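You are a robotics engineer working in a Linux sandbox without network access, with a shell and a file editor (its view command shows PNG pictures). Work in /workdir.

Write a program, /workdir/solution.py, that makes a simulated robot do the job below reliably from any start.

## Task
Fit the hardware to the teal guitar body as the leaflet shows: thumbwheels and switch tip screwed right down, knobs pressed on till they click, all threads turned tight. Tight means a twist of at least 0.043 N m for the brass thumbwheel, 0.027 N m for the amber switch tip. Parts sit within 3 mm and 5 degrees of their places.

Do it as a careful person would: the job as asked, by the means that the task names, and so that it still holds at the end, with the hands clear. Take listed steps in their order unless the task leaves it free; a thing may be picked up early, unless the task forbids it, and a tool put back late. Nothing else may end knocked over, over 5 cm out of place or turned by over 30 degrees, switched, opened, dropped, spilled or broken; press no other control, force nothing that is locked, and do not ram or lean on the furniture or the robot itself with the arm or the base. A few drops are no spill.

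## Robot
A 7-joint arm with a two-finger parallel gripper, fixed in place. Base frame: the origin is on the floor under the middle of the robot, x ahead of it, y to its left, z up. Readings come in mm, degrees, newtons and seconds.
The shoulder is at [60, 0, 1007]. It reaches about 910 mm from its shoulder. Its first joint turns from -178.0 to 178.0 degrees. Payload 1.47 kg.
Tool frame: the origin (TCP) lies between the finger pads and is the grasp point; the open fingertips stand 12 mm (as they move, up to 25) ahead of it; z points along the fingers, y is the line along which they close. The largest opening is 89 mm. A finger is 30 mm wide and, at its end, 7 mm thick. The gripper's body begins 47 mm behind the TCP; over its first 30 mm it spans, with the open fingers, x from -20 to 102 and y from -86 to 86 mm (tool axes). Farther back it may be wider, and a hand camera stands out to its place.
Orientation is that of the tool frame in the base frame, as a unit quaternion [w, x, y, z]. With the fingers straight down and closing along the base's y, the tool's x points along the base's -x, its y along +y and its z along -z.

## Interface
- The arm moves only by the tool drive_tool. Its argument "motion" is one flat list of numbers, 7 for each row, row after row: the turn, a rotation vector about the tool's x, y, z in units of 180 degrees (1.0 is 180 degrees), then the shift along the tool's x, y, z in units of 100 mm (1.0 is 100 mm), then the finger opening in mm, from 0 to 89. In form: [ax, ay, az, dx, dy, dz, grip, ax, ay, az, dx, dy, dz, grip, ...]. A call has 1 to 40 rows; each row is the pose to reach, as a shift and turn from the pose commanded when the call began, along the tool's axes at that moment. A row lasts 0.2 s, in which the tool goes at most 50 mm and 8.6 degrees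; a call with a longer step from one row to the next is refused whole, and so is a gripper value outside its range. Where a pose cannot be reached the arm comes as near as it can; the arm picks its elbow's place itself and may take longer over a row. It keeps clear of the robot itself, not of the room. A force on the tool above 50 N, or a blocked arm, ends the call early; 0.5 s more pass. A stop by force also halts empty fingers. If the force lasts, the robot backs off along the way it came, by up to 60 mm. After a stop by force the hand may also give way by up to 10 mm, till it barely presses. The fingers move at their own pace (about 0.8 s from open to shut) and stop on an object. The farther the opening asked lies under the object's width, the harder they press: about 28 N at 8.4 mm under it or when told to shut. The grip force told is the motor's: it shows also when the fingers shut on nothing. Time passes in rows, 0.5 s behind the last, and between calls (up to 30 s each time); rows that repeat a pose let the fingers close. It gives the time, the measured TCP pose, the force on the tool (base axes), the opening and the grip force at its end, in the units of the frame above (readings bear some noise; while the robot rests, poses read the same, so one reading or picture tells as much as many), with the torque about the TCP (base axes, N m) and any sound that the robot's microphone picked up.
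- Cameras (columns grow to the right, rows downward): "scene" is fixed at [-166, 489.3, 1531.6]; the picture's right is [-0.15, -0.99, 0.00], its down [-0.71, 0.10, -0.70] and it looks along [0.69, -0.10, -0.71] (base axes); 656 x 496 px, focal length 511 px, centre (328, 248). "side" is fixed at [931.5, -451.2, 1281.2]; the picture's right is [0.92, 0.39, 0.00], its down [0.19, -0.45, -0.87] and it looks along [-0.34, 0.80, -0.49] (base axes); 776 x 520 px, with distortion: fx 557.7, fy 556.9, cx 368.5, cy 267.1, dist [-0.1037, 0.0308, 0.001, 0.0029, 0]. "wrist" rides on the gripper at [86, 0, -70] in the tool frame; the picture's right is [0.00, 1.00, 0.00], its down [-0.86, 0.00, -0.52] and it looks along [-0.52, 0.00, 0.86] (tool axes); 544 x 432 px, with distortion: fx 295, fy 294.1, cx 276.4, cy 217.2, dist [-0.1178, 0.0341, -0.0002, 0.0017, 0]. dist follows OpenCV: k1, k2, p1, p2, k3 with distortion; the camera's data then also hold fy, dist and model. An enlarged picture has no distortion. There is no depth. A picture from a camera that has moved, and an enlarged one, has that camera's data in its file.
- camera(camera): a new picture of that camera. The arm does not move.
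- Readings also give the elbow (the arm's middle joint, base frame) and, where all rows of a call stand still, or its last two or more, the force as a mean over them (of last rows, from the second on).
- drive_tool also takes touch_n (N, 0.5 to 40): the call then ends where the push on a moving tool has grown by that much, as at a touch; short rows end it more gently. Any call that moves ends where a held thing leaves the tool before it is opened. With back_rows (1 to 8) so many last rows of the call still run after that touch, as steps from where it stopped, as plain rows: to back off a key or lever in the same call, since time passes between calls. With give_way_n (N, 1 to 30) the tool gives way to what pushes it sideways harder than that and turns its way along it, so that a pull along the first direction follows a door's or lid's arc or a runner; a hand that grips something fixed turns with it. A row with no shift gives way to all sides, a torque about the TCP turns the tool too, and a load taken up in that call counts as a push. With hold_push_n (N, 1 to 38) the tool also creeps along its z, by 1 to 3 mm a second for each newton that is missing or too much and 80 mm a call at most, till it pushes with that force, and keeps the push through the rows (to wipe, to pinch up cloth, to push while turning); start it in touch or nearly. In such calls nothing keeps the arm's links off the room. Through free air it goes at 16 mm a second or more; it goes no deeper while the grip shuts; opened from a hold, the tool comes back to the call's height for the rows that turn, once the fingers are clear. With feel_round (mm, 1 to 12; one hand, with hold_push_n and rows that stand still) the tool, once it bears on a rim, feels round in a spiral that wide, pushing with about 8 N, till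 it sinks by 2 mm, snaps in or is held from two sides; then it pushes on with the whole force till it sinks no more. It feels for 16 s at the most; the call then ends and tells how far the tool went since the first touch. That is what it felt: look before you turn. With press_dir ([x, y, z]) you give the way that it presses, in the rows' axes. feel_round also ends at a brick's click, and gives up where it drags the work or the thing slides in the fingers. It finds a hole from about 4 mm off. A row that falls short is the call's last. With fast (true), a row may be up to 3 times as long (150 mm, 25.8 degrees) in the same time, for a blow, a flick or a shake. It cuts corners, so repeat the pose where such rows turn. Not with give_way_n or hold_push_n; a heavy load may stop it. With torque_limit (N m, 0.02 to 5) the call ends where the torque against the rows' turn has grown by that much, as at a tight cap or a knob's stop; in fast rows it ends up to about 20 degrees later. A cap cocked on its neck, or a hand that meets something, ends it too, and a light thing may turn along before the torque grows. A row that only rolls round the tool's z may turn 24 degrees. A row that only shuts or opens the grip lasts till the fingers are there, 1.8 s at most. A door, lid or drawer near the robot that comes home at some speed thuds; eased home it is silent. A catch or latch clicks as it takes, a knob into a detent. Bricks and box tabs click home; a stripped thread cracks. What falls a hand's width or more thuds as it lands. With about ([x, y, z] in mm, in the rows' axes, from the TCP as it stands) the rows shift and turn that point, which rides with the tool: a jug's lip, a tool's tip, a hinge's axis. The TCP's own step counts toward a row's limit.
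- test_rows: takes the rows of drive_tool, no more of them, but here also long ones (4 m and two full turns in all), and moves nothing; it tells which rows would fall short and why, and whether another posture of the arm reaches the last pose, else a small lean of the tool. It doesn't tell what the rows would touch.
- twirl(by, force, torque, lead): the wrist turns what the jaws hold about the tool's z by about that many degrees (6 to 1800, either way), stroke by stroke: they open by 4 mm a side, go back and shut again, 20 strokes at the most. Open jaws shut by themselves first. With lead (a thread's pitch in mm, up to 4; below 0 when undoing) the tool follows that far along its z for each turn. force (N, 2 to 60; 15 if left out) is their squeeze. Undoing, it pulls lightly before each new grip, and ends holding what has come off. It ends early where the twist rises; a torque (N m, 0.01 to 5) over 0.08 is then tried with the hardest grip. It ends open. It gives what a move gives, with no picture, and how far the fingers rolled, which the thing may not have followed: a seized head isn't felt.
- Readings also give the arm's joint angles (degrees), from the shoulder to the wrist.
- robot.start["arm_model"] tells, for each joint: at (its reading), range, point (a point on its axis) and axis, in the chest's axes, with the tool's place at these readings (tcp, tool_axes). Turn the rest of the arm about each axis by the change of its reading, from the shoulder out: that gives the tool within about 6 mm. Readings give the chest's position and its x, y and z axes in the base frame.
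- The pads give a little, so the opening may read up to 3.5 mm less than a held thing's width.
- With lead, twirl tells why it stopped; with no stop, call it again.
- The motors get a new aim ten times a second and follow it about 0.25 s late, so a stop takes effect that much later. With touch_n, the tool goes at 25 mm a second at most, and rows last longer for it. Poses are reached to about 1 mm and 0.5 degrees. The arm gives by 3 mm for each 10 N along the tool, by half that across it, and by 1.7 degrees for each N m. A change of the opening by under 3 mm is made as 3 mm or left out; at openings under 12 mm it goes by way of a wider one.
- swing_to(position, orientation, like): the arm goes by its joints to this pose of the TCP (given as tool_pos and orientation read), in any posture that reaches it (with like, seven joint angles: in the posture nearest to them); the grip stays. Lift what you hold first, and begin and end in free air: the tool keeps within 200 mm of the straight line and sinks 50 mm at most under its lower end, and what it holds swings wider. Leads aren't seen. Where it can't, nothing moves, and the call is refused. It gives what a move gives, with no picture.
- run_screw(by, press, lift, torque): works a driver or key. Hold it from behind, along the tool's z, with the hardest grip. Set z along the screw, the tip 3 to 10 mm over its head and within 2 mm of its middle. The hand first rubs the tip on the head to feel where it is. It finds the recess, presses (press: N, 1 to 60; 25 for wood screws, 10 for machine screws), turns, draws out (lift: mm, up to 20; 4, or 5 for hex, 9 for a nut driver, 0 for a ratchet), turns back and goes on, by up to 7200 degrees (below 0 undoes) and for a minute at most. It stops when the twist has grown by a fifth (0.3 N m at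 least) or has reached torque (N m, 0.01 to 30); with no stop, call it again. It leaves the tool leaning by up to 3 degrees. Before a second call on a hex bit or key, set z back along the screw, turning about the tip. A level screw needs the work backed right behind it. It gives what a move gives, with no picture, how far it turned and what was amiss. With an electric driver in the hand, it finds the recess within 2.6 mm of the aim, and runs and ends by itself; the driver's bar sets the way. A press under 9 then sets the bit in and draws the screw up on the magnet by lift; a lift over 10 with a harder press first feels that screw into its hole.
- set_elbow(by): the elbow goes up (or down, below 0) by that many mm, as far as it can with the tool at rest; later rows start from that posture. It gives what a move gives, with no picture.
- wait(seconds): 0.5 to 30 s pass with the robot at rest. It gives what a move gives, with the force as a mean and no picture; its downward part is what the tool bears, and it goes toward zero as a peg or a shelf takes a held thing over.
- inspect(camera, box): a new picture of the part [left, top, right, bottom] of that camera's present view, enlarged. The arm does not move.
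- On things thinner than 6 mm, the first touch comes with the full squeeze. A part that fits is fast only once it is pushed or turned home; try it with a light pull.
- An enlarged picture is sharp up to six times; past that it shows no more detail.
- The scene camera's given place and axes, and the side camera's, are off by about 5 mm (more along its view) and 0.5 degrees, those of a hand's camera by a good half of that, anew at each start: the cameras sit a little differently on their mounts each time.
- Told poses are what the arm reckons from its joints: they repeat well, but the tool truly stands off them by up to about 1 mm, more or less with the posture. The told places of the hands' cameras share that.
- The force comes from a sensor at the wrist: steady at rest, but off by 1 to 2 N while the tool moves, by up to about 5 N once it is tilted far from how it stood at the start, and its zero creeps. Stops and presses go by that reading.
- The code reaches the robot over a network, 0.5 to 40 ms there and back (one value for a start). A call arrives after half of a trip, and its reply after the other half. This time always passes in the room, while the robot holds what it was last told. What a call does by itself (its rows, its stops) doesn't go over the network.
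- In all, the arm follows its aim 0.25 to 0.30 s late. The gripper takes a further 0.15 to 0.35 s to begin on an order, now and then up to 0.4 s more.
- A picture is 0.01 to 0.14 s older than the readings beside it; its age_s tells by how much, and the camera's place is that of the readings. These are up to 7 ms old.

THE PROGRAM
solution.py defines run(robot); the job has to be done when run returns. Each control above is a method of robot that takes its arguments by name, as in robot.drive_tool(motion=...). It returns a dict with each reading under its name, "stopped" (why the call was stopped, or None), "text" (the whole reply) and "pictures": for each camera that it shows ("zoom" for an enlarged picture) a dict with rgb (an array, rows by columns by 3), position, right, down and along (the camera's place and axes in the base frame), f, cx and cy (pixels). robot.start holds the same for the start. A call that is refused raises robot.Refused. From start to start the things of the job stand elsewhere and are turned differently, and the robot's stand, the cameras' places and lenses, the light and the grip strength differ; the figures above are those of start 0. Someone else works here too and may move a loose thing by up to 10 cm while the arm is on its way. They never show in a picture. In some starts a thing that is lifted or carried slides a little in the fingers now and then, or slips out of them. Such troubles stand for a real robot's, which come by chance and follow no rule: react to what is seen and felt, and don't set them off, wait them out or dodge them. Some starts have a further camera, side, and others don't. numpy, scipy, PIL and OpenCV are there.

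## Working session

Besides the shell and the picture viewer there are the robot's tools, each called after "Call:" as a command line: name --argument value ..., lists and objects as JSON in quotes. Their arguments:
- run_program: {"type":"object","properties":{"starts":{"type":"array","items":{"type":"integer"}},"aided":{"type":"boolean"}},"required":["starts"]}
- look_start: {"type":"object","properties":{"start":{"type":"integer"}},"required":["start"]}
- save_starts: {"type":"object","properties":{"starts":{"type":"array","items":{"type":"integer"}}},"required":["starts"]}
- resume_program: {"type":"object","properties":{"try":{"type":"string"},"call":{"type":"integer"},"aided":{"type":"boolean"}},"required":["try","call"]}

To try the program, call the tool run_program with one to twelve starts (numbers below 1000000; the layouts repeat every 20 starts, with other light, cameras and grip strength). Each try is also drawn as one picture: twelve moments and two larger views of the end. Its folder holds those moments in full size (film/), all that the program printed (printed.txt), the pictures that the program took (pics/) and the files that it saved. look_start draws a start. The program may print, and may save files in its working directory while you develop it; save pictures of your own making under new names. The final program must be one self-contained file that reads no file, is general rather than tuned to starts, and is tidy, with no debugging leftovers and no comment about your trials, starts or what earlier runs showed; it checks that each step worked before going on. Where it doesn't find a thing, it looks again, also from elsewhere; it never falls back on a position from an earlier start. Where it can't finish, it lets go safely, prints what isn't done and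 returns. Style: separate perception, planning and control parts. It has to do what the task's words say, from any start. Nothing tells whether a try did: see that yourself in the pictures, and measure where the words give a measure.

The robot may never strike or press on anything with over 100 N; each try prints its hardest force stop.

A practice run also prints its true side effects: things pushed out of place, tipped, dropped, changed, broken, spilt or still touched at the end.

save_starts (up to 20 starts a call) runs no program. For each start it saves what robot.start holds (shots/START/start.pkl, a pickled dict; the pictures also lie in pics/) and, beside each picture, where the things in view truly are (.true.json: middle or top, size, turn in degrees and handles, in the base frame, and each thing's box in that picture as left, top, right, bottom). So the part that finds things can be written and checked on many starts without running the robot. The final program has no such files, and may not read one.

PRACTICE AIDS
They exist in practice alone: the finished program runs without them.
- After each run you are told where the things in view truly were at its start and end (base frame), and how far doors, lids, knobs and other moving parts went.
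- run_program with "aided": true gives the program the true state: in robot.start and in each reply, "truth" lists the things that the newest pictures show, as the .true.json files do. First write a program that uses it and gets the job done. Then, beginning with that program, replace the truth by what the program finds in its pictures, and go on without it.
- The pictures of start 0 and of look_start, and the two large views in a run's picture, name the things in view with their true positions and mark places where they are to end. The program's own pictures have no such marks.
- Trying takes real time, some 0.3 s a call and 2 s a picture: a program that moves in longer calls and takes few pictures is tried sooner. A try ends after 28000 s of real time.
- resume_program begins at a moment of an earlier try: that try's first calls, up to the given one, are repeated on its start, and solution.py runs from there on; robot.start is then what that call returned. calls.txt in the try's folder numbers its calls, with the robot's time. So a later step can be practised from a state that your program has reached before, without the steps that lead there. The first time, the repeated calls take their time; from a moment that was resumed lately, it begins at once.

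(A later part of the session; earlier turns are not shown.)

```bash
cd /workdir && cat src/d_control.py
```

```text
# =============================================================================
# Control
# =============================================================================

class Setback(Exception):
    """Something went wrong that another attempt may mend."""


class Cramped(Setback):
    """The arm fell short of a pose."""


class Missing(Setback):
    """A search of the whole table did not turn a part up."""


def reading_pose(reply):
    w, x, y, z = reply['orientation']
    pose = shift(*reply['tool_pos'])
    pose[:3, :3] = Rotation.from_quat([x, y, z, w]).as_matrix()
    return pose


class Arm:
    """Moves the tool by poses in the base frame and keeps the latest readings."""
    GIVE_ALONG, GIVE_ACROSS = 0.3, 0.15     # mm for each newton

    def __init__(self, robot):
        self.robot = robot
        self.kinematics = Kinematics(robot.start)
        self.held = None
        self.clicks = 0
        self.cramped = False    # a move fell short, and the posture has not been renewed since
        self.read(robot.start)
        self.zero = self.wrench
        self.aim = self.pose
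        self.grip = min(89.0, self.opening)

    def read(self, reply):
        self.pose = reading_pose(reply)
        self.joints = np.array(reply['joint angles'])
        self.wrench = np.r_[reply.get('mean force', reply['force']), reply['ft_torque']]
        self.opening = reply['gripper_width']
        self.squeeze = reply['finger_force']
        self.clicks += any(sound in str(reply.get('heard')) for sound in ('snap', 'click'))
        return reply

    @property
    def load(self):
        """The force and the torque on the tool since it was last tared."""
        return self.wrench - self.zero

    def wait(self):
        self.read(self.robot.wait(seconds=0.5))

    def tare(self):
        self.zero = self.wrench

    def follow(self, poses, **options):
        """Sends the poses as rows. Returns whether the tool went the whole way."""
        for first in range(0, len(poses), 40):
            steps = [pose_step(inverse(self.aim) @ pose) for pose in poses[first:first + 40]]
            motion = [float(n) for s in steps for n in (*s[3:] / 180, *s[:3] / 100, self.grip)]
            reply = self.read(self.robot.drive_tool(motion=motion, **options))
            short = 'out of reach' in reply['text']
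            self.aim = self.commanded(self.aim @ step_pose(steps[-1]), reply['text'], short, options)
            if self.held and (self.squeeze < 3 or 'left the tool' in reply['text']):
                self.held = None
                raise Setback('the part slipped out of the fingers')
            if reply['stopped'] or short:
                return False
        return True

    def commanded(self, target, text, short, options):
        """The pose that the robot aims at after a call toward the target."""
        miss = (self.pose - target)[:3, 3]
        if 'now the measured one' in text or 'feel_round' in options:
            return self.pose
        if "on the row's line" in text:
            way = unit((target - self.aim)[:3, 3])
            target = shift(*way * (miss @ way)) @ target
        elif 'hold_push_n' in options:
            target = raised(target, miss[2] - self.GIVE_ALONG * self.load[2])
        miss = np.linalg.norm((self.pose - target)[:3, 3]) - self.GIVE_ALONG * np.linalg.norm(self.wrench[:3])
        strayed = miss > 3 or turn_between(target, self.pose) > 2.5
        return self.pose if strayed and not short else target

    def move(self, target, stride=40.0, rest=0, **options):
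        """Goes straight to the target, by at most stride in a row."""
        return self.follow(straight_rows(self.aim, target, stride) + [target] * rest, **options)

    def travel(self, rows):
        if not self.follow(rows + rows[-1:]):
            self.cramped = True
            raise Cramped('the arm did not get where it was sent')

    def raise_elbow(self):
        for _ in range(3):
            if self.kinematics.elbow_sag(self.joints) < 120:
                break
            reply = self.read(self.robot.set_elbow(by=300))
            self.aim = self.pose
            if reply['stopped'] or 'out of reach' in reply['text']:
                break

    def swing(self, target):
        """Goes to the target by the joints, and arrives with the elbow up."""
        x, y, z, w = Rotation.from_matrix(target[:3, :3]).as_quat().tolist()
        self.read(self.robot.swing_to(position=target[:3, 3].tolist(), orientation=[w, x, y, z],
                                      like=self.kinematics.solve(target).tolist()))
        self.aim, self.cramped = self.pose, False

        self.grip = float(np.clip(opening, 0, 89))
        self.follow([self.aim] * 3)

    def settle(self, target, tries=4):
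        """Corrects the aim till the measured pose is at the target."""
        for _ in range(tries):
            miss = (target - self.pose)[:3, 3]
            if np.hypot(*miss[:2]) < 0.35 and abs(miss[2]) < 1.0:
                break
            self.move(between(self.aim, target @ inverse(self.pose) @ self.aim, 0.7), rest=2)

    def eased(self):
        """The aim, shifted so that the sideways load wanes."""
        return shift(*np.clip(self.GIVE_ACROSS * self.load[:2], -1, 1)) @ self.aim


class Hand:
    """What the fingers do: take, put on, let go, screw and press."""
    SQUEEZE = 6.0       # how far under a part's width the fingers are sent
    STAND_OFF = 50.0

    def __init__(self, arm):
        self.arm = arm
        self.clear = 89.0   # how far the fingers have room to open

    def stand_off(self, tool):
        return shift(*way_up(tool) * self.STAND_OFF) @ tool

    def reach(self, tool):
        """Goes down round a part. Returns whether nothing stopped the fingers well before."""
        arm = self.arm
        arm.tare()
        if not arm.move(tool, stride=4, rest=1, touch_n=4):
            if np.linalg.norm((arm.pose - tool)[:3, 3]) > 2.5:
                return False
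            arm.move(raised(arm.aim, 0.7), rest=1)
        return True

    def close(self, width, extra=0.0):
        arm = self.arm
        arm.set_grip(width - self.SQUEEZE - extra)
        if arm.squeeze < 8:
            arm.wait()
        if arm.squeeze < 8 or abs(arm.opening - width) > 4.5:
            raise Setback('the fingers did not close on the part as they should')

    def take(self, kind, stance, width):
        arm = self.arm
        self.close(width)
        arm.held = Held(kind, inverse(arm.pose) @ stance.part, width, stance)
        self.lift()

    def lift(self):
        """Draws the held part up, unless it is stuck and would take the guitar along."""
        arm = self.arm
        start = arm.aim
        for height in (7, 16):
            arm.move(shift(*way_up(start) * height) @ start, stride=4, rest=2)
            if arm.load[2] < -7:
                arm.move(start, stride=3, rest=2)
                self.let_go()
                raise Setback('the part is stuck')

    def let_go(self):
        arm = self.arm
        arm.held = None
        arm.set_grip(self.clear)
        arm.move(self.stand_off(arm.aim), stride=15, rest=1)

    def sink(self, level):
        """Lowers the tool toward the level while it gives way; returns the height that is left."""
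        arm = self.arm
        for count in range(5):
            before = arm.pose[2, 3]
            arm.move(raised(arm.eased(), level - 2.5 - arm.aim[2, 3]), stride=2, touch_n=5)
            arm.wait()
            if arm.pose[2, 3] < level or count and before - arm.pose[2, 3] < 0.5:
                break
        return arm.pose[2, 3] - level

    def feel(self):
        """Searches for the way in with a part that stands on a rim or a post."""
        arm = self.arm
        arm.follow([arm.aim] * 3, hold_push_n=8, feel_round=4, press_dir=(-arm.aim[2, :3]).tolist())

    def push(self):
        """Pushes a part that has entered, and lets its guides lead the hand."""
        arm = self.arm
        arm.follow([arm.aim] * 8, hold_push_n=8, give_way_n=1, press_dir=(-arm.aim[2, :3]).tolist())

    def rub(self):
        """Circles a little under a light load, so that a part slips off a ledge."""
        arm = self.arm
        part = arm.aim @ arm.held.pose
        middle = shift(*part[:3, 3] + (0, 0, (arm.load[2] - 3) * arm.GIVE_ALONG))
        rows = [middle @ turn(z=twist) @ shift(*offset) @ shift(*-part[:3, 3]) @ arm.aim
                for twist in (0.6, -0.6) for offset in circle_points(1.2, 0, count=8)]
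        arm.follow(rows + [middle @ shift(*-part[:3, 3]) @ arm.aim] * 2)

    def put_on(self, tool, depth, slack):
        """Lowers the held part by the depth to this pose of the tool, and helps it on if it catches.

        Returns the height that is left. Up to the slack, it needs no help.
        """
        arm = self.arm
        above = raised(tool, depth + 3)
        arm.move(above, stride=10, rest=2)
        arm.settle(above)
        arm.tare()
        left = self.sink(tool[2, 3])
        log('left', left, 'slack', slack) #dev
        remedies = ((self.rub, self.push) if left < 3.5 else
                    (self.push, self.feel, self.push) if left < depth - 1.7 else
                    (self.feel, self.push, self.feel))
        for remedy in remedies:
            if left > slack:
                remedy()
                arm.move(raised(arm.aim, 1.5), rest=2)
                left = self.sink(tool[2, 3])
                log('left after', remedy.__name__, left) #dev
        return left

    def stroke(self, start, joint, stride):
        """Rows that roll the tool from the start till its last joint stands at this angle."""
        angle = joint - self.arm.joints[6]
        return [start @ turn(z=turned) for turned in np.linspace(0, angle, int(abs(angle) / stride) + 2)]

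    def screw(self, kind, grip_point):
        """Turns a part down its thread, stroke by stroke, till it is tight."""
        arm, width = self.arm, kind.holds[0].width
        if not self.reach(tool_pose(grip_point, camera_side(arm.aim))):
            raise Setback(f'the fingers do not get round the {kind.name}')
        for _ in range(14):
            rows = self.stroke(tool_pose(grip_point, camera_side(arm.aim)), -115, 20)
            arm.follow(rows + rows[-1:] * 2)
            arm.tare()
            self.close(width)
            grip_point = grip_point + (arm.eased() - arm.aim)[:3, 3]
            if not arm.follow(self.stroke(arm.aim, 105, 15)[1:], hold_push_n=3, torque_limit=0.05):
                if self.tighten(kind, width):
                    return self.let_go()
            arm.set_grip(self.clear)
        raise Setback('the thread did not get tight')

    def tighten(self, kind, width):
        """Turns on in small steps with the hardest grip. Returns whether the twist is ample."""
        arm = self.arm
        self.close(width, extra=3)
        slack = 0
        while slack < 6 and arm.joints[6] < 160:
            arm.follow([arm.aim @ turn(z=4)] * 3)
            twist = arm.load[5]
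            slack += twist < 0.035
            if twist > 2.5 * kind.twist:
                arm.wait()
                if (twist + arm.load[5]) / 2 > 2.5 * kind.twist:
                    return True
        return False

    def slide(self, way):
        """Pushes what stands beside the fingers gently this way. Returns how far they went."""
        arm = self.arm
        start = arm.pose
        arm.move(shift(*way) @ arm.aim, stride=3, rest=2, touch_n=15)
        gone = (arm.pose - start)[:3, 3]
        arm.move(shift(*-4 * unit(way)) @ arm.aim, rest=1)
        return gone

    def press(self, tool):
        """Presses with the shut fingertips, which meet the part at this pose, till it clicks."""
        arm = self.arm
        clicks = arm.clicks
        arm.move(raised(tool, 4), stride=15, rest=2)
        arm.settle(raised(tool, 4))
        arm.tare()
        arm.move(raised(arm.aim, -9), stride=1, touch_n=2)
        for _ in range(20):
            if arm.clicks > clicks or arm.load[2] > 45:
                break
            arm.move(raised(arm.eased(), -1.0), rest=2)
        arm.move(self.stand_off(arm.aim), stride=10, rest=1)
        return arm.clicks > clicks


class Camera:
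    """The hand's camera, with the error of its mount once that is known."""

    def __init__(self, arm):
        self.arm = arm
        self.wide = View(arm.robot.start['pictures']['wrist'])
        self.told_mount = inverse(arm.pose) @ self.wide.told
        self.error = np.eye(4)

    @property
    def mount(self):
        return self.told_mount @ self.error

    def look(self, points=None):
        """A picture that is enlarged as far as it still holds the points."""
        size = self.wide.size
        low, high = np.zeros(2), size
        if points is not None:
            pixels = self.wide.pixels(apply(inverse(self.arm.pose @ self.mount), points))
            pixels = pixels.clip(0, size)
            half = size / 2 * np.clip((np.ptp(pixels, axis=0) / size).max(), 1 / 6, 1)
            middle = np.clip((pixels.min(0) + pixels.max(0)) / 2, half, size - half)
            low, high = middle - half, middle + half
        reply = self.arm.robot.inspect(camera='wrist', box=[int(n) for n in (*low, *high)])
        return View(reply['pictures']['zoom'], self.error,
                    [(fingers_shape(round(self.arm.opening)), self.arm.pose)])

    def look_at(self, shape, pose, margin):
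        return self.look(apply(pose, shape.bounds(margin)))

    def look_past(self, points):
        """A picture in which what the hand holds counts as being in the way."""
        held = self.arm.held
        return self.look(points).behind([(held.kind.shape, self.arm.pose @ held.pose)] if held else [])

    def look_ahead(self):
        """A picture of the middle two thirds of the camera's field."""
        return self.look(apply(self.arm.pose @ self.mount, box_corners((-180, 180), (-150, 110), (280,))))

    def calibrate(self):
        """Finds the error of the mount from pictures of the open fingers. Returns whether it could."""
        arm = self.arm
        views = [self.look(apply(arm.pose, box_corners((-18, 18), (side * 41, side * 58), (-15, 18))))
                 for side in (-1, 1)]
        for view in views:
            view.blockers = []
        fit = fit_shape(fingertips_shape(arm.opening), arm.pose, views, [1e-3] * 6, search=8,
                        mount_doubt=(3, 3, 3, 0.25, 0.25, 0.25))
        log('fingers', pose_step(inverse(views[0].told) @ views[0].pose), fit.score) #dev
        if fit.score > 0.3:
            self.error = inverse(views[0].told) @ views[0].pose
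        return fit.score > 0.3
```

```bash
cd /workdir && sed -n 520,825p src/b_perception.py
```

```text
def fit_freely(kind, guess, views, close):
    """The fit of a part that may lean in any way."""
    doubt = (4, 4, 4, 12, 12, 0.01 if kind.round else 5)
    fit = fit_shape(kind.shape, guess, views, doubt, 6.0, (4, 3, 2, 1.3, 0.8, 0.5))
    return refit_each(kind.shape, fit, views) if close and len(views) > 1 else fit


def true_side(kind, pose, guess, view):
    """The pose or its flipped twin, as the chamfer tells; where that can't show, the one nearer to the guess."""
    facing = unit(view.eye - pose[:3, 3]) @ pose[:3, 2]
    face = kind.shape.high[2] * (facing > 0)
    rings = [apply(pose, circle_points(kind.chamfer + out, face)) for out in (0, 0.9)]
    seen = view.shows(rings[0]) & view.shows(rings[1])
    if abs(facing) < 0.4 or seen.mean() < 0.5 or view.focal < 4 * np.linalg.norm(view.eye - pose[:3, 3]):
        wrong = pose[:3, 2] @ guess[:3, 2] < 0
    else:
        inner, outer = view.sample(view.project(np.array(rings)[:, seen]))
        contrast = np.linalg.norm(inner - outer, axis=1) / (np.linalg.norm(outer, axis=1) + 30)
        log('chamfer', np.median(contrast), facing) #dev
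        wrong = (np.median(contrast) > 0.08) == (facing > 0)
    return kind.rolled(pose, 180) @ turn(z=180) if wrong else pose


def evidence(thing, view):
    """How much speaks for a sighting: the edges found less those missed, and the brass of a bridge's saddles."""
    shape, eye = thing.kind.shape, apply(inverse(thing.pose), view.eye)
    edges = (thing.score - 0.5) * len(shape.contour(eye)[0])
    if thing.kind is not BRIDGE or shape.solids[-1].hides(SADDLES, eye, 0).any():
        return edges
    brass = has_colour('brass', view.sample(view.project(apply(thing.pose, SADDLES))[None]))
    return edges + 120 * (brass.mean() - 0.5)


def fit_held(held, tool, view):
    """Where a part is in the hand. It is taken to have slid only if the picture clearly says so."""
    shape, guess = held.kind.shape, tool @ held.pose
    closing, gauged = abs(held.pose[1, :3]), abs(held.origin.part[2, :3])
    firm = fit_shape(shape, guess, [view], (*1.5 - 1.1 * gauged, *0.3 + 1.2 * closing), search=2)
    pads = shift(z=fingertip_reach(held.width) - 5)
    slides = [np.eye(4)]
    if firm.score < 0.7:
        slides += [turn(y=swing) for swing in (-12, 12, -25, 25)] + [shift(x=-10), shift(x=10), shift(z=7)]
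    slid = max((fit_shape(shape, tool @ pads @ slide @ inverse(pads) @ held.pose, [view],
                          (*5 - 4 * closing, *0.5 + 10 * closing), 8, (3, 2, 1.5, 1, 0.6, 0.4))
                for slide in slides), key=lambda fit: fit.score)
    log('held', pose_step(inverse(guess) @ firm.pose), firm.score, pose_step(inverse(guess) @ slid.pose), slid.score) #dev
    return slid if slid.score > firm.score + 0.06 else firm


SCAN_HEIGHT = 12.0


class Bench:
    """What is known of the guitar, the boards and the parts."""
    SURE = 0.66

    def __init__(self, guitar):
        self.guitar = guitar
        self.first_place = guitar[:3, 3]
        self.leaflet, self.leaflet_foot = apply(guitar, LEAFLET_ZONE), apply(guitar, LEAFLET_FOOT)
        self.boards = []
        self.obstacles = []         # racks, and what the fingers have run into
        self.loose = []
        self.fitted = {}            # for each step, its part's pose in the guitar's frame
        self.refuted = []           # sightings that a closer look did not bear out
        self.mishandled = set()     # the kinds of which a part may have been dropped or knocked over

    @property
    def table(self):
        return self.guitar[2, 3] - BODY_HEIGHT

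    def relief(self, loose=()):
        """The boards, the guitar with all that is fitted to it, and these loose parts."""
        relief = Relief(self.table)
        relief.add([apply(board, BOARD.points) for board in self.boards] + [self.leaflet])
        relief.paint(apply(self.guitar, OUTLINE), self.guitar[2, 3])
        relief.paint(apply(self.guitar, NECK_POCKET), self.guitar[2, 3] + NECK_POCKET[0, 2])
        for cavity in CAVITIES:
            relief.paint(apply(self.guitar, rectangle_points(19, 35, 0, cavity)),
                         self.guitar[2, 3] + BLACK_PICKUP.home)
        posts = [apply(self.guitar, solid.points) for solid in GUITAR.solids if solid.centre[2] > 0]
        parts = [apply(thing.pose, solid.points) for thing in self.mounted() + list(loose)
                 for solid in thing.kind.shape.solids]
        relief.add(posts + parts + self.obstacles)
        return relief

    def mounted(self, without=None):
        return [Thing(step.kind, self.guitar @ pose) for step, pose in self.fitted.items()
                if step is not without]

    def rack_level(self, kind):
        return self.table + BOARD_HEIGHT + kind.rack_height

    def rack_of(self, thing):
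        """The solids of the rack on which the part lies, if it does."""
        kind = thing.kind
        racked = kind.rack and tilt(thing.pose) < 1 and abs(thing.pose[2, 3] - self.rack_level(kind)) < 1
        return [apply(thing.pose, points) for points in kind.rack] if racked else []

    def best(self, kind):
        """The most promising loose part of a kind, or None. One on the guitar may be in the way."""
        return max((thing for thing in self.loose if thing.kind is kind), default=None,
                   key=lambda thing: thing.score + 0.4 * (thing.middle[2] > self.guitar[2, 3]))

    def wanted(self, kind):
        """How many parts of a kind are still to be put on."""
        return sum(step.kind is kind and step not in self.fitted for step in STEPS)

    def lacks(self, kind):
        return sum(thing.kind is kind for thing in self.loose if thing.score > self.SURE) < self.wanted(kind)

    def doubts(self):
        return [thing for thing in self.loose if thing.score <= self.SURE]

    def confirm(self, thing):
        """Trusts a close sighting, and forgets the weaker ones of its kind that are then too many."""
        others = [other for other in self.loose if other.kind is thing.kind and other is not thing]
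        surplus = sorted(others, key=lambda other: -other.score)[max(0, self.wanted(thing.kind) - 1):]
        self.loose = [other for other in self.loose if other not in surplus or other.score > thing.score]

    def levels(self, kind, guess):
        """The heights at which a part near the guess could stand upright."""
        middle = apply(guess, kind.shape.middle)
        places = [apply(self.guitar, (*step.place, 0)) for step in STEPS if step.kind is kind]
        if min(np.hypot(*(place - middle)[:2]) for place in places) < 15:
            return [self.guitar[2, 3] + kind.rest]
        if middle[2] > self.guitar[2, 3] - 5:
            return []
        racked = [self.rack_level(kind)] if kind.rack else []
        return racked if kind.round else racked + [self.table + BOARD_HEIGHT]

    def measure(self, kind, guess, views, relief, close=True):
        """The part near the guess, or None if its edges or its colour are not there."""
        eye = views[-1].eye
        levels = self.levels(kind, guess) if kind.round or kind.lay(guess) == UPRIGHT else ()
        starts = [level_pose(kind, guess, level, eye) for level in levels]
        fit = fit_part(kind, starts + likely_poses(kind, guess, relief, eye), views, close)
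        if close and fit.score < 0.85:
            free = fit_freely(kind, guess, views, close)
            fit = free if free.score > max(fit.score + 0.1, 0.6) else fit
        if close and kind.chamfer:
            fit.pose = true_side(kind, fit.pose, guess, views[-1])
        return self.sighting(kind, fit, views)

    def measure_again(self, thing, views):
        """A sighted part from close by, or None. One that may have tumbled is tried each way up."""
        kind, guesses, relief = thing.kind, [thing.pose], self.relief()
        if kind in self.mishandled and kind.lay(thing.pose) not in ENDS:
            guesses += [kind.rolled(thing.pose, angle) for angle in kind.rollovers]
        things = [self.measure(kind, guess, views, relief) for guess in guesses
                  if not (kind.reversible and kind.lay(guess) == UPSIDE_DOWN)]
        if kind.is_lying(thing.pose) and len(views) > 1 and not (things[0] and things[0].score > 0.75):
            things.append(self.measure(kind, thing.pose, views[-1:], relief))   # it may have rolled on
        log('   lays', [t and (kind.lay(t.pose), round(t.score, 2), round(evidence(t, views[-1]))) for t in things]) #dev
        return max(filter(None, things), key=lambda thing: evidence(thing, views[-1]), default=None)

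    def sighting(self, kind, fit, views):
        """The part that the fit shows; None if it is too faint, has another colour or is a fitted one."""
        thing = Thing(kind, fit.pose, fit.score - 0.3 * max(0.0, 0.9 - fit.seen))
        plain = kind.tumbles and kind.lay(fit.pose) != UPRIGHT     # a bare outline fits by chance more easily
        if thing.score <= (0.55 if plain else kind.least_score) or thing.middle[2] < self.table - 4:
            return None
        if any(thing.coincides(other) and thing.middle[2] < other.middle[2] + 5 for other in self.mounted()):
            return None
        return thing if shows_colour(kind, fit.pose, views) else None

    def blockers(self, without=None):
        return [(thing.kind.shape, thing.pose) for thing in self.mounted(without)]

    def assembly(self, without=None):
        """The guitar with what is fitted to it."""
        return Assembly([(GUITAR, np.eye(4))] + [(step.kind.shape, pose) for step, pose in self.fitted.items()
                                                 if step is not without])

    def track_guitar(self, view, without=None):
        """Corrects the guitar's pose from a close view. Returns whether it was about where it had been."""
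        fit = fit_shape(self.assembly(without), self.guitar, [view], (2, 2, 0.1, 0.01, 0.01, 0.3), search=5)
        near = np.linalg.norm((fit.pose - self.guitar)[:3, 3]) < 3
        log('track', pose_step(inverse(self.guitar) @ fit.pose), fit.score) #dev
        show('track', [view], (self.assembly(without), fit.pose)) #dev
        if fit.score > 0.5:
            self.guitar = fit.pose
        return fit.score > 0.5 and near

    def measure_seat(self, step, view):
        """Where the step's part comes to rest, from the very edges that it goes onto."""
        base = step.around
        shape, guess = (base.kind.shape, self.guitar @ self.fitted[base]) if base else (GUITAR, self.guitar)
        view = view.behind(self.blockers(base) + [(GUITAR, self.guitar)] * bool(base))
        fit = fit_shape(shape, guess, [view], (1, 1, 0.1, 0.01, 0.01, 0.7 if base else 0.15))
        log('seat', pose_step(inverse(guess) @ fit.pose), fit.score) #dev
        pose = fit.pose if fit.score > 0.4 else guess
        return raised(pose, step.kind.rest - base.kind.home) if base else pose @ step.seat(step.kind.rest)

    def measure_mounted(self, step, height, view):
        """The step's part in its place at about this height, or just over it; or None."""
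        kind = step.kind
        view = view.behind(self.blockers(step) + [(GUITAR, self.guitar)])
        doubt = (0.3, 0.3, 4, 0.3, 0.3, 0.01) if kind.round else (0.7, 0.7, 4, 2, 2, 0.7)
        fit = fit_shape(kind.shape, self.guitar @ step.seat(height), [view], doubt, search=6)
        log('check', pose_step(inverse(self.guitar @ step.seat(height)) @ fit.pose), fit.score) #dev
        show('check', [view], (kind.shape, fit.pose)) #dev
        good = fit.score > 0.45 and shows_colour(kind, fit.pose, [view])
        return Thing(kind, fit.pose, fit.score) if good else None

    def sits(self, step, thing, height):
        """Whether the part is at the step's place, level, and no higher than about this."""
        pose = inverse(self.guitar @ step.seat(height)) @ thing.pose
        square = tilt(pose) < 20 if step.kind.round else max(tilt(pose), abs(wrap(heading(pose[:3, 0]), 180))) < 5
        return np.hypot(*pose[:2, 3]) < 3.5 and pose[2, 3] < 2.2 and square

    def snug(self, step, thing):
        """The pose in the guitar's frame in which the seated part ends."""
        seat, play = step.seat(step.kind.home), 0.0 if step.kind.round else 1.0
        pose = inverse(self.guitar @ seat) @ thing.pose
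        x, y, yaw = np.clip([*pose[:2, 3], wrap(heading(pose[:3, 0]), 180)], -play, play)
        return seat @ shift(x, y) @ turn(z=yaw)

    def add(self, thing):
        """Keeps the better one where two sightings are rivals."""
        rivals = [other for other in self.loose if other.rivals(thing)]
        if all(thing.merit > other.merit for other in rivals):
            self.loose = [other for other in self.loose if other not in rivals] + [thing]

    def update(self, views, keep=None):
        """Forgets the parts that have left their places in the views, and adds new ones.

        keep is a part that was measured from close by; no other sighting displaces it.
        """
        self.loose = [thing for thing in self.loose if not self.is_gone(thing, views)]
        self.loose += [keep] if keep else []
        relief = self.relief()
        for view, on_guitar in itertools.product(views, (False, True)):
            kinds = list(filter(self.lacks, KINDS))
            level = self.guitar[2, 3] if on_guitar else self.table + BOARD_HEIGHT / 2
            edges = EdgeMap(view, level + SCAN_HEIGHT, 1.5) if kinds else None
            for kind in filter(self.lacks, kinds):
                for guess in self.guesses(kind, edges, on_guitar):
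                    if self.is_news(Thing(kind, guess), views):
                        thing = self.measure(kind, guess, views, relief, close=False)
                        if thing and not self.is_refuted(thing) and not (keep and keep.rivals(thing)):
                            self.add(thing)

    def seek(self, kind, view):
        """Searches the view for a part of this kind that may lean on anything.

        The edges of what is known are left out; then they count too, for the part may lie on top of it.
        """
        view = view.behind(self.blockers())
        relief, unexplained = self.relief(self.known()), self.unexplained(view)
        for heights, wanted, least in (((6, 18), unexplained, 0), ((-34, -22), unexplained, 0),
                                       ((14, 24), None, self.SURE)):
            levels = self.guitar[2, 3] + np.array(heights)
            edges = EdgeMap(view, levels.mean(), 1.0, wanted)
            region = self.region(kind, edges, heights[0] > 0)
            groups = leaning_poses(kind, levels) if region.any() and self.lacks(kind) else ()
            for guess in (guess for poses in groups for guess in edges.scan(kind.shape, poses, 8, 8, 2, region)):
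                thing = self.measure(kind, guess, [view], relief)
                log('   seek', Thing(kind, guess), thing) #dev
                if thing and thing.score > least and not self.is_refuted(thing):
                    self.add(thing)

    def unexplained(self, view):
        """A picture that is zero where the view shows the edges of what is known."""
        rims = [apply(raised(self.guitar, z), OUTLINE) for z in (0, -BODY_HEIGHT)]
        rims += [apply(board, BOARD.points) for board in self.boards]
        shapes = [(GUITAR, self.guitar)] + [(thing.kind.shape, thing.pose) for thing in self.known()]
        solids = [apply(pose, solid.points) for shape, pose in shapes + view.blockers for solid in shape.solids]
        return view.rest(rims, solids + self.obstacles + [self.leaflet_foot])

    def is_gone(self, thing, views):
        fit = fit_shape(thing.kind.shape, thing.pose, views, (2, 2, 1, 1, 1, 2), search=4)
        return fit.seen > 0.8 and (fit.score < thing.kind.least_score - 0.1
                                   or not shows_colour(thing.kind, fit.pose, views))

    def known(self):
        return self.mounted() + [thing for thing in self.loose if thing.score > self.SURE]

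    def is_news(self, sighting, views):
        return not any(map(sighting.overlaps, self.known())) and (
            sighting.kind is RING or shows_colour(sighting.kind, sighting.pose, views))

    def is_refuted(self, thing):
        return any(other.kind is thing.kind and other.overlaps(thing) and thing.score < other.score + 0.1
                   for other in self.refuted)

    def region(self, kind, edges, on_guitar):
        """The cells of the map, on the guitar or beside it, at which a part's middle could be."""
        region = edges.view.holds(edges.view.project(edges.grid))
        region &= edges.covered([apply(self.guitar, TABLE_ZONE)])
        region &= edges.covered([apply(self.guitar, OUTLINE)]) == on_guitar
        return region if kind.colour == 'grey' else region & has_colour(kind.colour, edges.colours)

    def guesses(self, kind, edges, on_guitar):
        """Poses at which the map may show a part of this kind that lies level and free."""
        region = self.region(kind, edges, on_guitar)
        region &= ~edges.covered([footprint(thing.kind.shape, thing.pose) for thing in self.known()])
        if not region.any():
            return []
        poses = resting_poses(kind, edges.level - SCAN_HEIGHT)
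        if kind.rack and not on_guitar:
            poses += resting_poses(kind, self.rack_level(kind))
        tiles = 3 if kind.round or kind.shape.high[2] > 20 else 1
        return edges.scan(kind.shape, poses, 4, max(12, kind.shape.high[1] / 2), tiles, region)
```

```bash
cd /workdir && cat dev/mk.sh dev/final.sh dev/ed.py dev/sum.py dev/cases.txt dev/r.py dev/f1.py; cat dev/L
```

```text
#!/bin/bash
# usage: mk.sh dev files...   builds a development solution.py
cd /workdir; cat src/[a-z]_*.py dev/harness.py $(for f in "$@"; do echo dev/$f.py; done) > solution.py; python3 -m py_compile solution.py
#!/bin/bash
cd /workdir; cat src/[a-z]_*.py | grep -v '#dev$' > solution.py; python3 -m py_compile solution.py
grep -n 'log(\|show(\|traceback\|#dev' solution.py | grep -v 'shows(' ; awk 'length>120{print FILENAME": "FNR": "length}' solution.py; wc -l solution.py
def sub(path, old, new, count=1):
    s=open(path).read()
    assert s.count(old)>=1, (path, old[:60])
    assert count!=1 or s.count(old)==1, ('multiple', path, old[:60])
    open(path,'w').write(s.replace(old,new))
def cut(path, start, end, new):
    s=open(path).read(); i=s.index(start); j=s.index(end,i) if end else len(s)
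    open(path,'w').write(s[:i]+new+s[j:])
A,B,C,D,E=[f'/workdir/src/{n}.py' for n in ('a_geometry','b_perception','c_planning','d_control','e_job')]
#!/usr/bin/env python3
"""usage: sum.py run numbers...  -> short summary of each log"""
import sys,glob,re
for n in sys.argv[1:]:
  for d in sorted(glob.glob(f'/workdir/runs/{int(n):03d}_*')):
    try: L=open(d+'/log.txt').read().split('\n')
    except Exception: print(d,'no log'); continue
    print('==',d.split('/')[-1], [l for l in L if l.startswith('cpu')], 'boards',[round(float(l.split()[1]),2) if l.split()[1]!='None' else None for l in L if l.startswith('board')], 'feels',sum('left after' in l for l in L), 'rounds',sum(l.startswith('round') for l in L),'staged',sum('STAGED' in l for l in L)//2)
    k=None
    for l in L:
        if l.startswith('STATE'): k=l.split()[1]
        if l.startswith('REVIEW'): k='R'
        if l.startswith('!!!') and 'All the' not in l: print('   ',k,l[4:300])
        if 'heard' in l and 'snap' not in l: print('   ',k,l[:9],l[l.index('heard'):][:80])
024_start59 95 1 [1]
024_start54 91 1 [1]
024_start56 29 0 [0,1]
024_start55 52 0 [0,1]
024_start61 594 11 [11]
031_start73 254 7 [7]
037_start102 244 10 [10]
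037_start104 149 10 [10]
041_start93 190 4 [4,5]
041_start93 259 5 [4,5]

# ---------------- resume after a drop: dev/cases.txt lists try, call, state, steps
def run(robot):
    cases=[]
    for l in open('/workdir/dev/cases.txt'):
        name,call,k,steps=l.split(); t=[float(x.split()[1]) for x in open(f'/workdir/runs/{name}/calls.txt') if x.split()[0]==call][0]
        cases.append((abs(t-robot.start['time']),name,int(k),eval(steps)))
    _,name,k,steps=min(cases); log('CASE',name)
    j=resume(robot,f'/workdir/runs/{name}/state{k}.pkl',[]); arm=j.arm; SPY[0].n=0
    arm.aim=arm.pose; arm.grip=j.hand.clear=min(89,arm.opening)
    b=j.bench; gone=min((t for t in b.loose if t.kind is STEPS[steps[0]].kind),key=lambda t:-t.score,default=None)
    if gone and name not in('024_start54','024_start61'): b.loose.remove(gone); b.obstacles+=b.rack_of(gone)
    try:
        j.recover(STEPS[steps[0]])
        for s in steps: j.do(STEPS[s])
        j.withdraw()
    except Exception: print(traceback.format_exc())

# ---------------- fault injection: each part is let go once on its way
import random
_travel=Arm.travel; DROPPED=set(); CUR=[None]
_do2=Job.do
def _do3(self,step): CUR[0]=step; return _do2(self,step)
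Job.do=_do3
def _faulty(self,rows):
    if not self.held or CUR[0] in DROPPED or len(rows)<6: return _travel(self,rows)
    DROPPED.add(CUR[0]); rnd=random.Random(int(self.pose[0,3]*977+self.joints[6]*31)); k=rnd.randint(1,len(rows)); rows=(rows+rows[-1:]*4)[:min(k+3,40)]
    wide=min(89,self.held.width+14); steps=[pose_step(inverse(self.aim)@p) for p in rows]
    motion=[float(n) for i,s in enumerate(steps) for n in (*s[3:]/180,*s[:3]/100,self.grip if i<k else wide)]
    log('INJECT',self.held.kind.name,k,len(rows))
    self.read(self.robot.drive_tool(motion=motion)); self.aim=self.pose; self.grip=self.clear=wide; self.held=None
    JOB[0].hand.clear=wide
    raise Setback('(injected) slipped')
Arm.travel=_faulty
#!/usr/bin/env python3
"""usage: L run from to [width] [-q]  log lines between two calls; truth only where it changed; -q: no plain call lines"""
import sys,glob,re,ast
q='-q' in sys.argv; A=[a for a in sys.argv[1:] if a!='-q']
d=sorted(glob.glob(f'/workdir/runs/*{A[0]}'))[-1]; a,b=int(A[1]),int(A[2]); W=int(A[3]) if len(A)>3 else 220
n=0; seen=[]
for l in open(d+'/log.txt'):
    l=l.rstrip()
    m=re.match(r'   \[(\d+)\]',l)
    if m: n=int(m.group(1))
    if l.startswith('   [T]'):
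        k=int(l.split()[1]); body=l.split(None,2)[2] if len(l.split())>2 else ''
        items=[(x,(int(p),int(r),int(z)),int(y),int(t)) for x,p,r,z,y,t in re.findall(r"(\S+) (-?\d+),(-?\d+),(-?\d+) y(-?\d+) t(\d+)",body)]
        items+=[(x.split()[-1][:6],(round(float(p)),round(float(r)),round(float(z))),round(float(y)),int(t)) for x,p,r,z,y,t in re.findall(r"'name': '([^']+)', 'centre': \[(\S+), (\S+), (\S+)\], 'size': \[[^\]]*\], 'yaw': (\S+), 'tilt': (\d+)",body)]
        new=[i for i in items if not any(i[0]==s[0] and max(abs(u-v) for u,v in zip(i[1],s[1]))<=1 and abs(i[3]-s[3])<2 and (abs(i[2]-s[2])<3 or i[0] in('thumbw','knob') ) for s in seen)]
        seen+=new
        if new and a<=k<=b and k>1: print('  T',k,' | '.join(f"{i[0]} {i[1][0]},{i[1][1]},{i[1][2]} y{i[2]} t{i[3]}" for i in new)[:W])
        continue
    if a<=n<=b:
        if q and m and "['" not in l: continue
        l=re.sub(r'(\d\.\d\d)\d+',r'\1',l.strip()); l=re.sub('  +',' ',l); l=re.sub(r' q\[[^\]]*\]','',l) if W<300 else l
        print(l[:W])
```

```bash
cd /workdir && grep -n "class Held" -A22 src/*.py | head -60; grep -n "class Thing" -A50 src/*.py | head -80; sed -n 1,140p dev/harness.py
```

```text
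src/b_perception.py:414:class Held:
src/b_perception.py-415-    """A part in the hand."""
src/b_perception.py-416-    kind: Kind
src/b_perception.py-417-    pose: np.ndarray        # in the tool frame
src/b_perception.py-418-    width: float
src/b_perception.py-419-    origin: 'Stance'        # how it was taken
src/b_perception.py-420-
src/b_perception.py-421-    def thing(self, tool):
src/b_perception.py-422-        return Thing(self.kind, tool @ self.pose)
src/b_perception.py-423-
src/b_perception.py-424-    @property
src/b_perception.py-425-    def points(self):
src/b_perception.py-426-        return apply(self.pose, self.kind.shape.shell)
src/b_perception.py-427-
src/b_perception.py-428-
src/b_perception.py-429-def resting_poses(kind, level):
src/b_perception.py-430-    """The ways in which a part can lie on a level surface."""
src/b_perception.py-431-    size = kind.shape.high - kind.shape.low
src/b_perception.py-432-    if not kind.round:
src/b_perception.py-433-        yaws = np.linspace(0, 180, int(size[1] / 2.3), endpoint=False)
src/b_perception.py-434-        return [shift(z=level) @ turn(z=yaw) for yaw in yaws]
src/b_perception.py-435-    lying = [shift(z=level + size[0] / 2) @ turn(z=yaw) @ turn(x=90) for yaw in range(0, 360, 24)]
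src/b_perception.py-436-    return [shift(z=level)] + (lying if kind.rolls else [])
src/b_perception.py:385:class Thing:
src/b_perception.py-386-    kind: Kind
src/b_perception.py-387-    pose: np.ndarray
src/b_perception.py-388-    score: float = 1.0
src/b_perception.py-389-
src/b_perception.py-390-    @property
src/b_perception.py-391-    def middle(self):
src/b_perception.py-392-        return apply(self.pose, self.kind.shape.middle)
src/b_perception.py-393-
src/b_perception.py-394-    @property
src/b_perception.py-395-    def merit(self):
src/b_perception.py-396-        """A small round outline lies on edges by chance more easily."""
src/b_perception.py-397-        return self.score - 0.2 * self.kind.round
src/b_perception.py-398-
src/b_perception.py-399-    def overlaps(self, other):
src/b_perception.py-400-        outlines = [footprint(thing.kind.shape, thing.pose) for thing in (self, other)]
src/b_perception.py-401-        return cv2.intersectConvexConvex(*outlines)[0] > 0.3 * min(map(cv2.contourArea, outlines))
src/b_perception.py-402-
src/b_perception.py-403-    def coincides(self, other):
src/b_perception.py-404-        return self.kind.shape.middle[2] == other.kind.shape.middle[2] and (
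src/b_perception.py-405-            np.linalg.norm((self.middle - other.middle)[:2]) < 5)
src/b_perception.py-406-
src/b_perception.py-407-    def rivals(self, other):
src/b_perception.py-408-        """Whether only one of the two can be real. Two clear sightings may lie on one another."""
src/b_perception.py-409-        clear = self.kind is not other.kind and min(self.score, other.score) > 0.75
src/b_perception.py-410-        return self.coincides(other) or self.overlaps(other) and not clear
src/b_perception.py-411-
src/b_perception.py-412-
src/b_perception.py-413-@dataclass
src/b_perception.py-414-class Held:
src/b_perception.py-415-    """A part in the hand."""
src/b_perception.py-416-    kind: Kind
src/b_perception.py-417-    pose: np.ndarray        # in the tool frame
src/b_perception.py-418-    width: float
src/b_perception.py-419-    origin: 'Stance'        # how it was taken
src/b_perception.py-420-
src/b_perception.py-421-    def thing(self, tool):
src/b_perception.py-422-        return Thing(self.kind, tool @ self.pose)
src/b_perception.py-423-
src/b_perception.py-424-    @property
src/b_perception.py-425-    def points(self):
src/b_perception.py-426-        return apply(self.pose, self.kind.shape.shell)
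src/b_perception.py-427-
src/b_perception.py-428-
src/b_perception.py-429-def resting_poses(kind, level):
src/b_perception.py-430-    """The ways in which a part can lie on a level surface."""
src/b_perception.py-431-    size = kind.shape.high - kind.shape.low
src/b_perception.py-432-    if not kind.round:
src/b_perception.py-433-        yaws = np.linspace(0, 180, int(size[1] / 2.3), endpoint=False)
src/b_perception.py-434-        return [shift(z=level) @ turn(z=yaw) for yaw in yaws]
src/b_perception.py-435-    lying = [shift(z=level + size[0] / 2) @ turn(z=yaw) @ turn(x=90) for yaw in range(0, 360, 24)]


# ---------------- development harness (not part of the final program)
import pickle, time, sys, os, traceback
np.set_printoptions(suppress=True,precision=2,linewidth=170)
SKIP=('mean force',"joints allow a turn about the tool's z of",'time','tool_pos','orientation','force','ft_torque','gripper_width','finger_force','joint angles','elbow','chest position','chest axes')
LOG=open('log.txt','w',buffering=1)
_print=print
def log(*a): _print(*a,file=LOG)
def print(*a):
    _print(*a); log('!!!',*a,'@',SPY[0].n)
def truth_text(truth):
    things=truth['things'] if isinstance(truth,dict) else truth
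    try: return ' | '.join(f"{t['name'].split()[-1][:6]} {','.join(str(round(c)) for c in t['centre'])} y{t.get('yaw',0):.0f} t{t.get('tilt',0)}" for t in things if 'centre' in t)
    except Exception: return str(truth)[:3000]
class Spy:
    def __init__(s,robot): s.r=robot; s.start=robot.start; s.Refused=robot.Refused; s.n=0; s.truth=robot.start.get('truth')
    def __getattr__(s,name):
        def call(**kw):
            s.n+=1
            r=getattr(s.r,name)(**kw)
            if r.get('truth'): s.truth=r['truth']; log('   [T]',s.n,truth_text(s.truth))
            if 'tool_pos' in r and name not in('inspect','camera'):
                k={a:(b if a!='motion' else f'{len(b)//7}r g{b[-1]:.1f}') for a,b in kw.items() if a not in('position','orientation','like','press_dir','seconds')}
                extra=[l.split('; the commanded')[0].replace('the force on the tool changed by as much as was asked','touch') for l in r['text'].split('\n') if l.split(':')[0] not in SKIP]
                log(f"   [{s.n}] {name[:5]} {' '.join(f'{a}={round(b,2)}' if a!='motion' else b for a,b in k.items())} t{r['time']} p{r['tool_pos']} F{r['force']} T{r['ft_torque'][2]} w{r['gripper_width']}/{r['finger_force']} q{np.round(r['joint angles']).astype(int).tolist()}".replace(', ',','),extra or '')
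            return r
        return call
def overlay(view,items):
    im=view.image[:,:,::-1].astype(np.uint8).copy()
    for shape,pose in items:
        m=visible_edges(shape,pose,view)
        if m is None: continue
        m=match_edges(m,0.5)
        ok=m.found&(abs(m.misfit(pose))<0.5+0.2*m.scale)
        for u,o in zip(view.project(apply(pose,m.points)),ok):
            cv2.circle(im,(int(u[0]*16),int(u[1]*16)),14,(255,0,255) if o else (255,255,0),-1,cv2.LINE_AA,4)
    return im
SPY=[None]; JOB=[None]
def show(tag,views,item):
    items=[] if not item else [(item.kind.shape,item.pose)] if isinstance(item,Thing) else [item]
    for k,v in enumerate(views): cv2.imwrite(f'o{SPY[0].n:04d}_{tag}{k}.jpg',overlay(v,items),[1,90])
def _thing(t):
    G=JOB[0].bench.guitar; m=apply(inverse(G),t.middle); s=f"{t.kind.name.split()[-1][:5]}{t.kind.colour[0]*('pickup'==t.kind.name.split()[-1])}({m[0]:.1f},{m[1]:.1f},{m[2]:.1f} t{tilt(t.pose):.0f} s{t.score:.2f})"
    return s
Thing.__repr__=_thing
Bench.__repr__=lambda b:' '.join(map(repr,b.loose))
def _transfer(r):
    kin=JOB[0].kinematics; lo=apply(r.grasp.tool,box_corners((-15,15),(0,),(fingertip_reach(r.grasp.width),)))[:,2].min()
    return f"{'STAGED '*r.staged}w{r.grasp.width:.0f} f{lo:.1f} c{r.cost:.1f} o{r.take.opening}/{r.put.opening} p{np.degrees(np.arcsin(r.take.tool[2,0])):.0f}/{np.degrees(np.arcsin(r.put.tool[2,0])):.0f} r{kin.roll(r.take.tool):.0f}/{kin.roll(r.put.tool):.0f} at {r.take.tool[:3,3]}"
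Transfer.__repr__=_transfer
_init=Job.__init__
def _job_init(self,robot): _init(self,robot); JOB[0]=self
Job.__init__=_job_init
_do=Job.do
def _job_do(self,step):
    b=self.bench
    pickle.dump(dict(n=SPY[0].n,G=b.guitar,boards=b.boards,obst=b.obstacles,loose=[(KINDS.index(t.kind),t.pose,t.score) for t in b.loose],fitted={STEPS.index(s):p for s,p in b.fitted.items()},error=self.camera.error,aim=self.arm.aim,grip=self.arm.grip),open(f'state{STEPS.index(step)}.pkl','wb'))
    log('STATE',STEPS.index(step),'call',SPY[0].n,'cpu',round(time.process_time()))
    return _do(self,step)
Job.do=_job_do
_run=run
def run(robot):
    SPY[0]=Spy(robot)
    try: _run(SPY[0])
    except Exception: print(traceback.format_exc())
    log('cpu',round(time.process_time()))
def resume(robot,path,steps):
    r=SPY[0]=Spy(robot); d=pickle.load(open(path,'rb')); r.n=d['n']-1
    r.start=dict(r.start); r.start['pictures']=dict(r.start.get('pictures') or {},**r.camera(camera='wrist')['pictures'])
    r.start.setdefault('arm_model',pickle.load(open('/workdir/shots/0/start.pkl','rb'))['arm_model']); r.start['pictures'].setdefault('scene',None)
    j=Job(r); b=j.bench=Bench(d['G']); b.boards=d['boards']; b.obstacles=d['obst']; b.loose=[Thing(KINDS[k],p,s) for k,p,s in d['loose']]; b.fitted={STEPS[k]:p for k,p in d['fitted'].items()}
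    j.camera.error=d['error']; j.arm.aim=d['aim']; j.arm.grip=d['grip']; j.done=set(b.fitted)
    try:
        for k in steps: j.do(STEPS[k])
    except Exception: print(traceback.format_exc())
    return j
```

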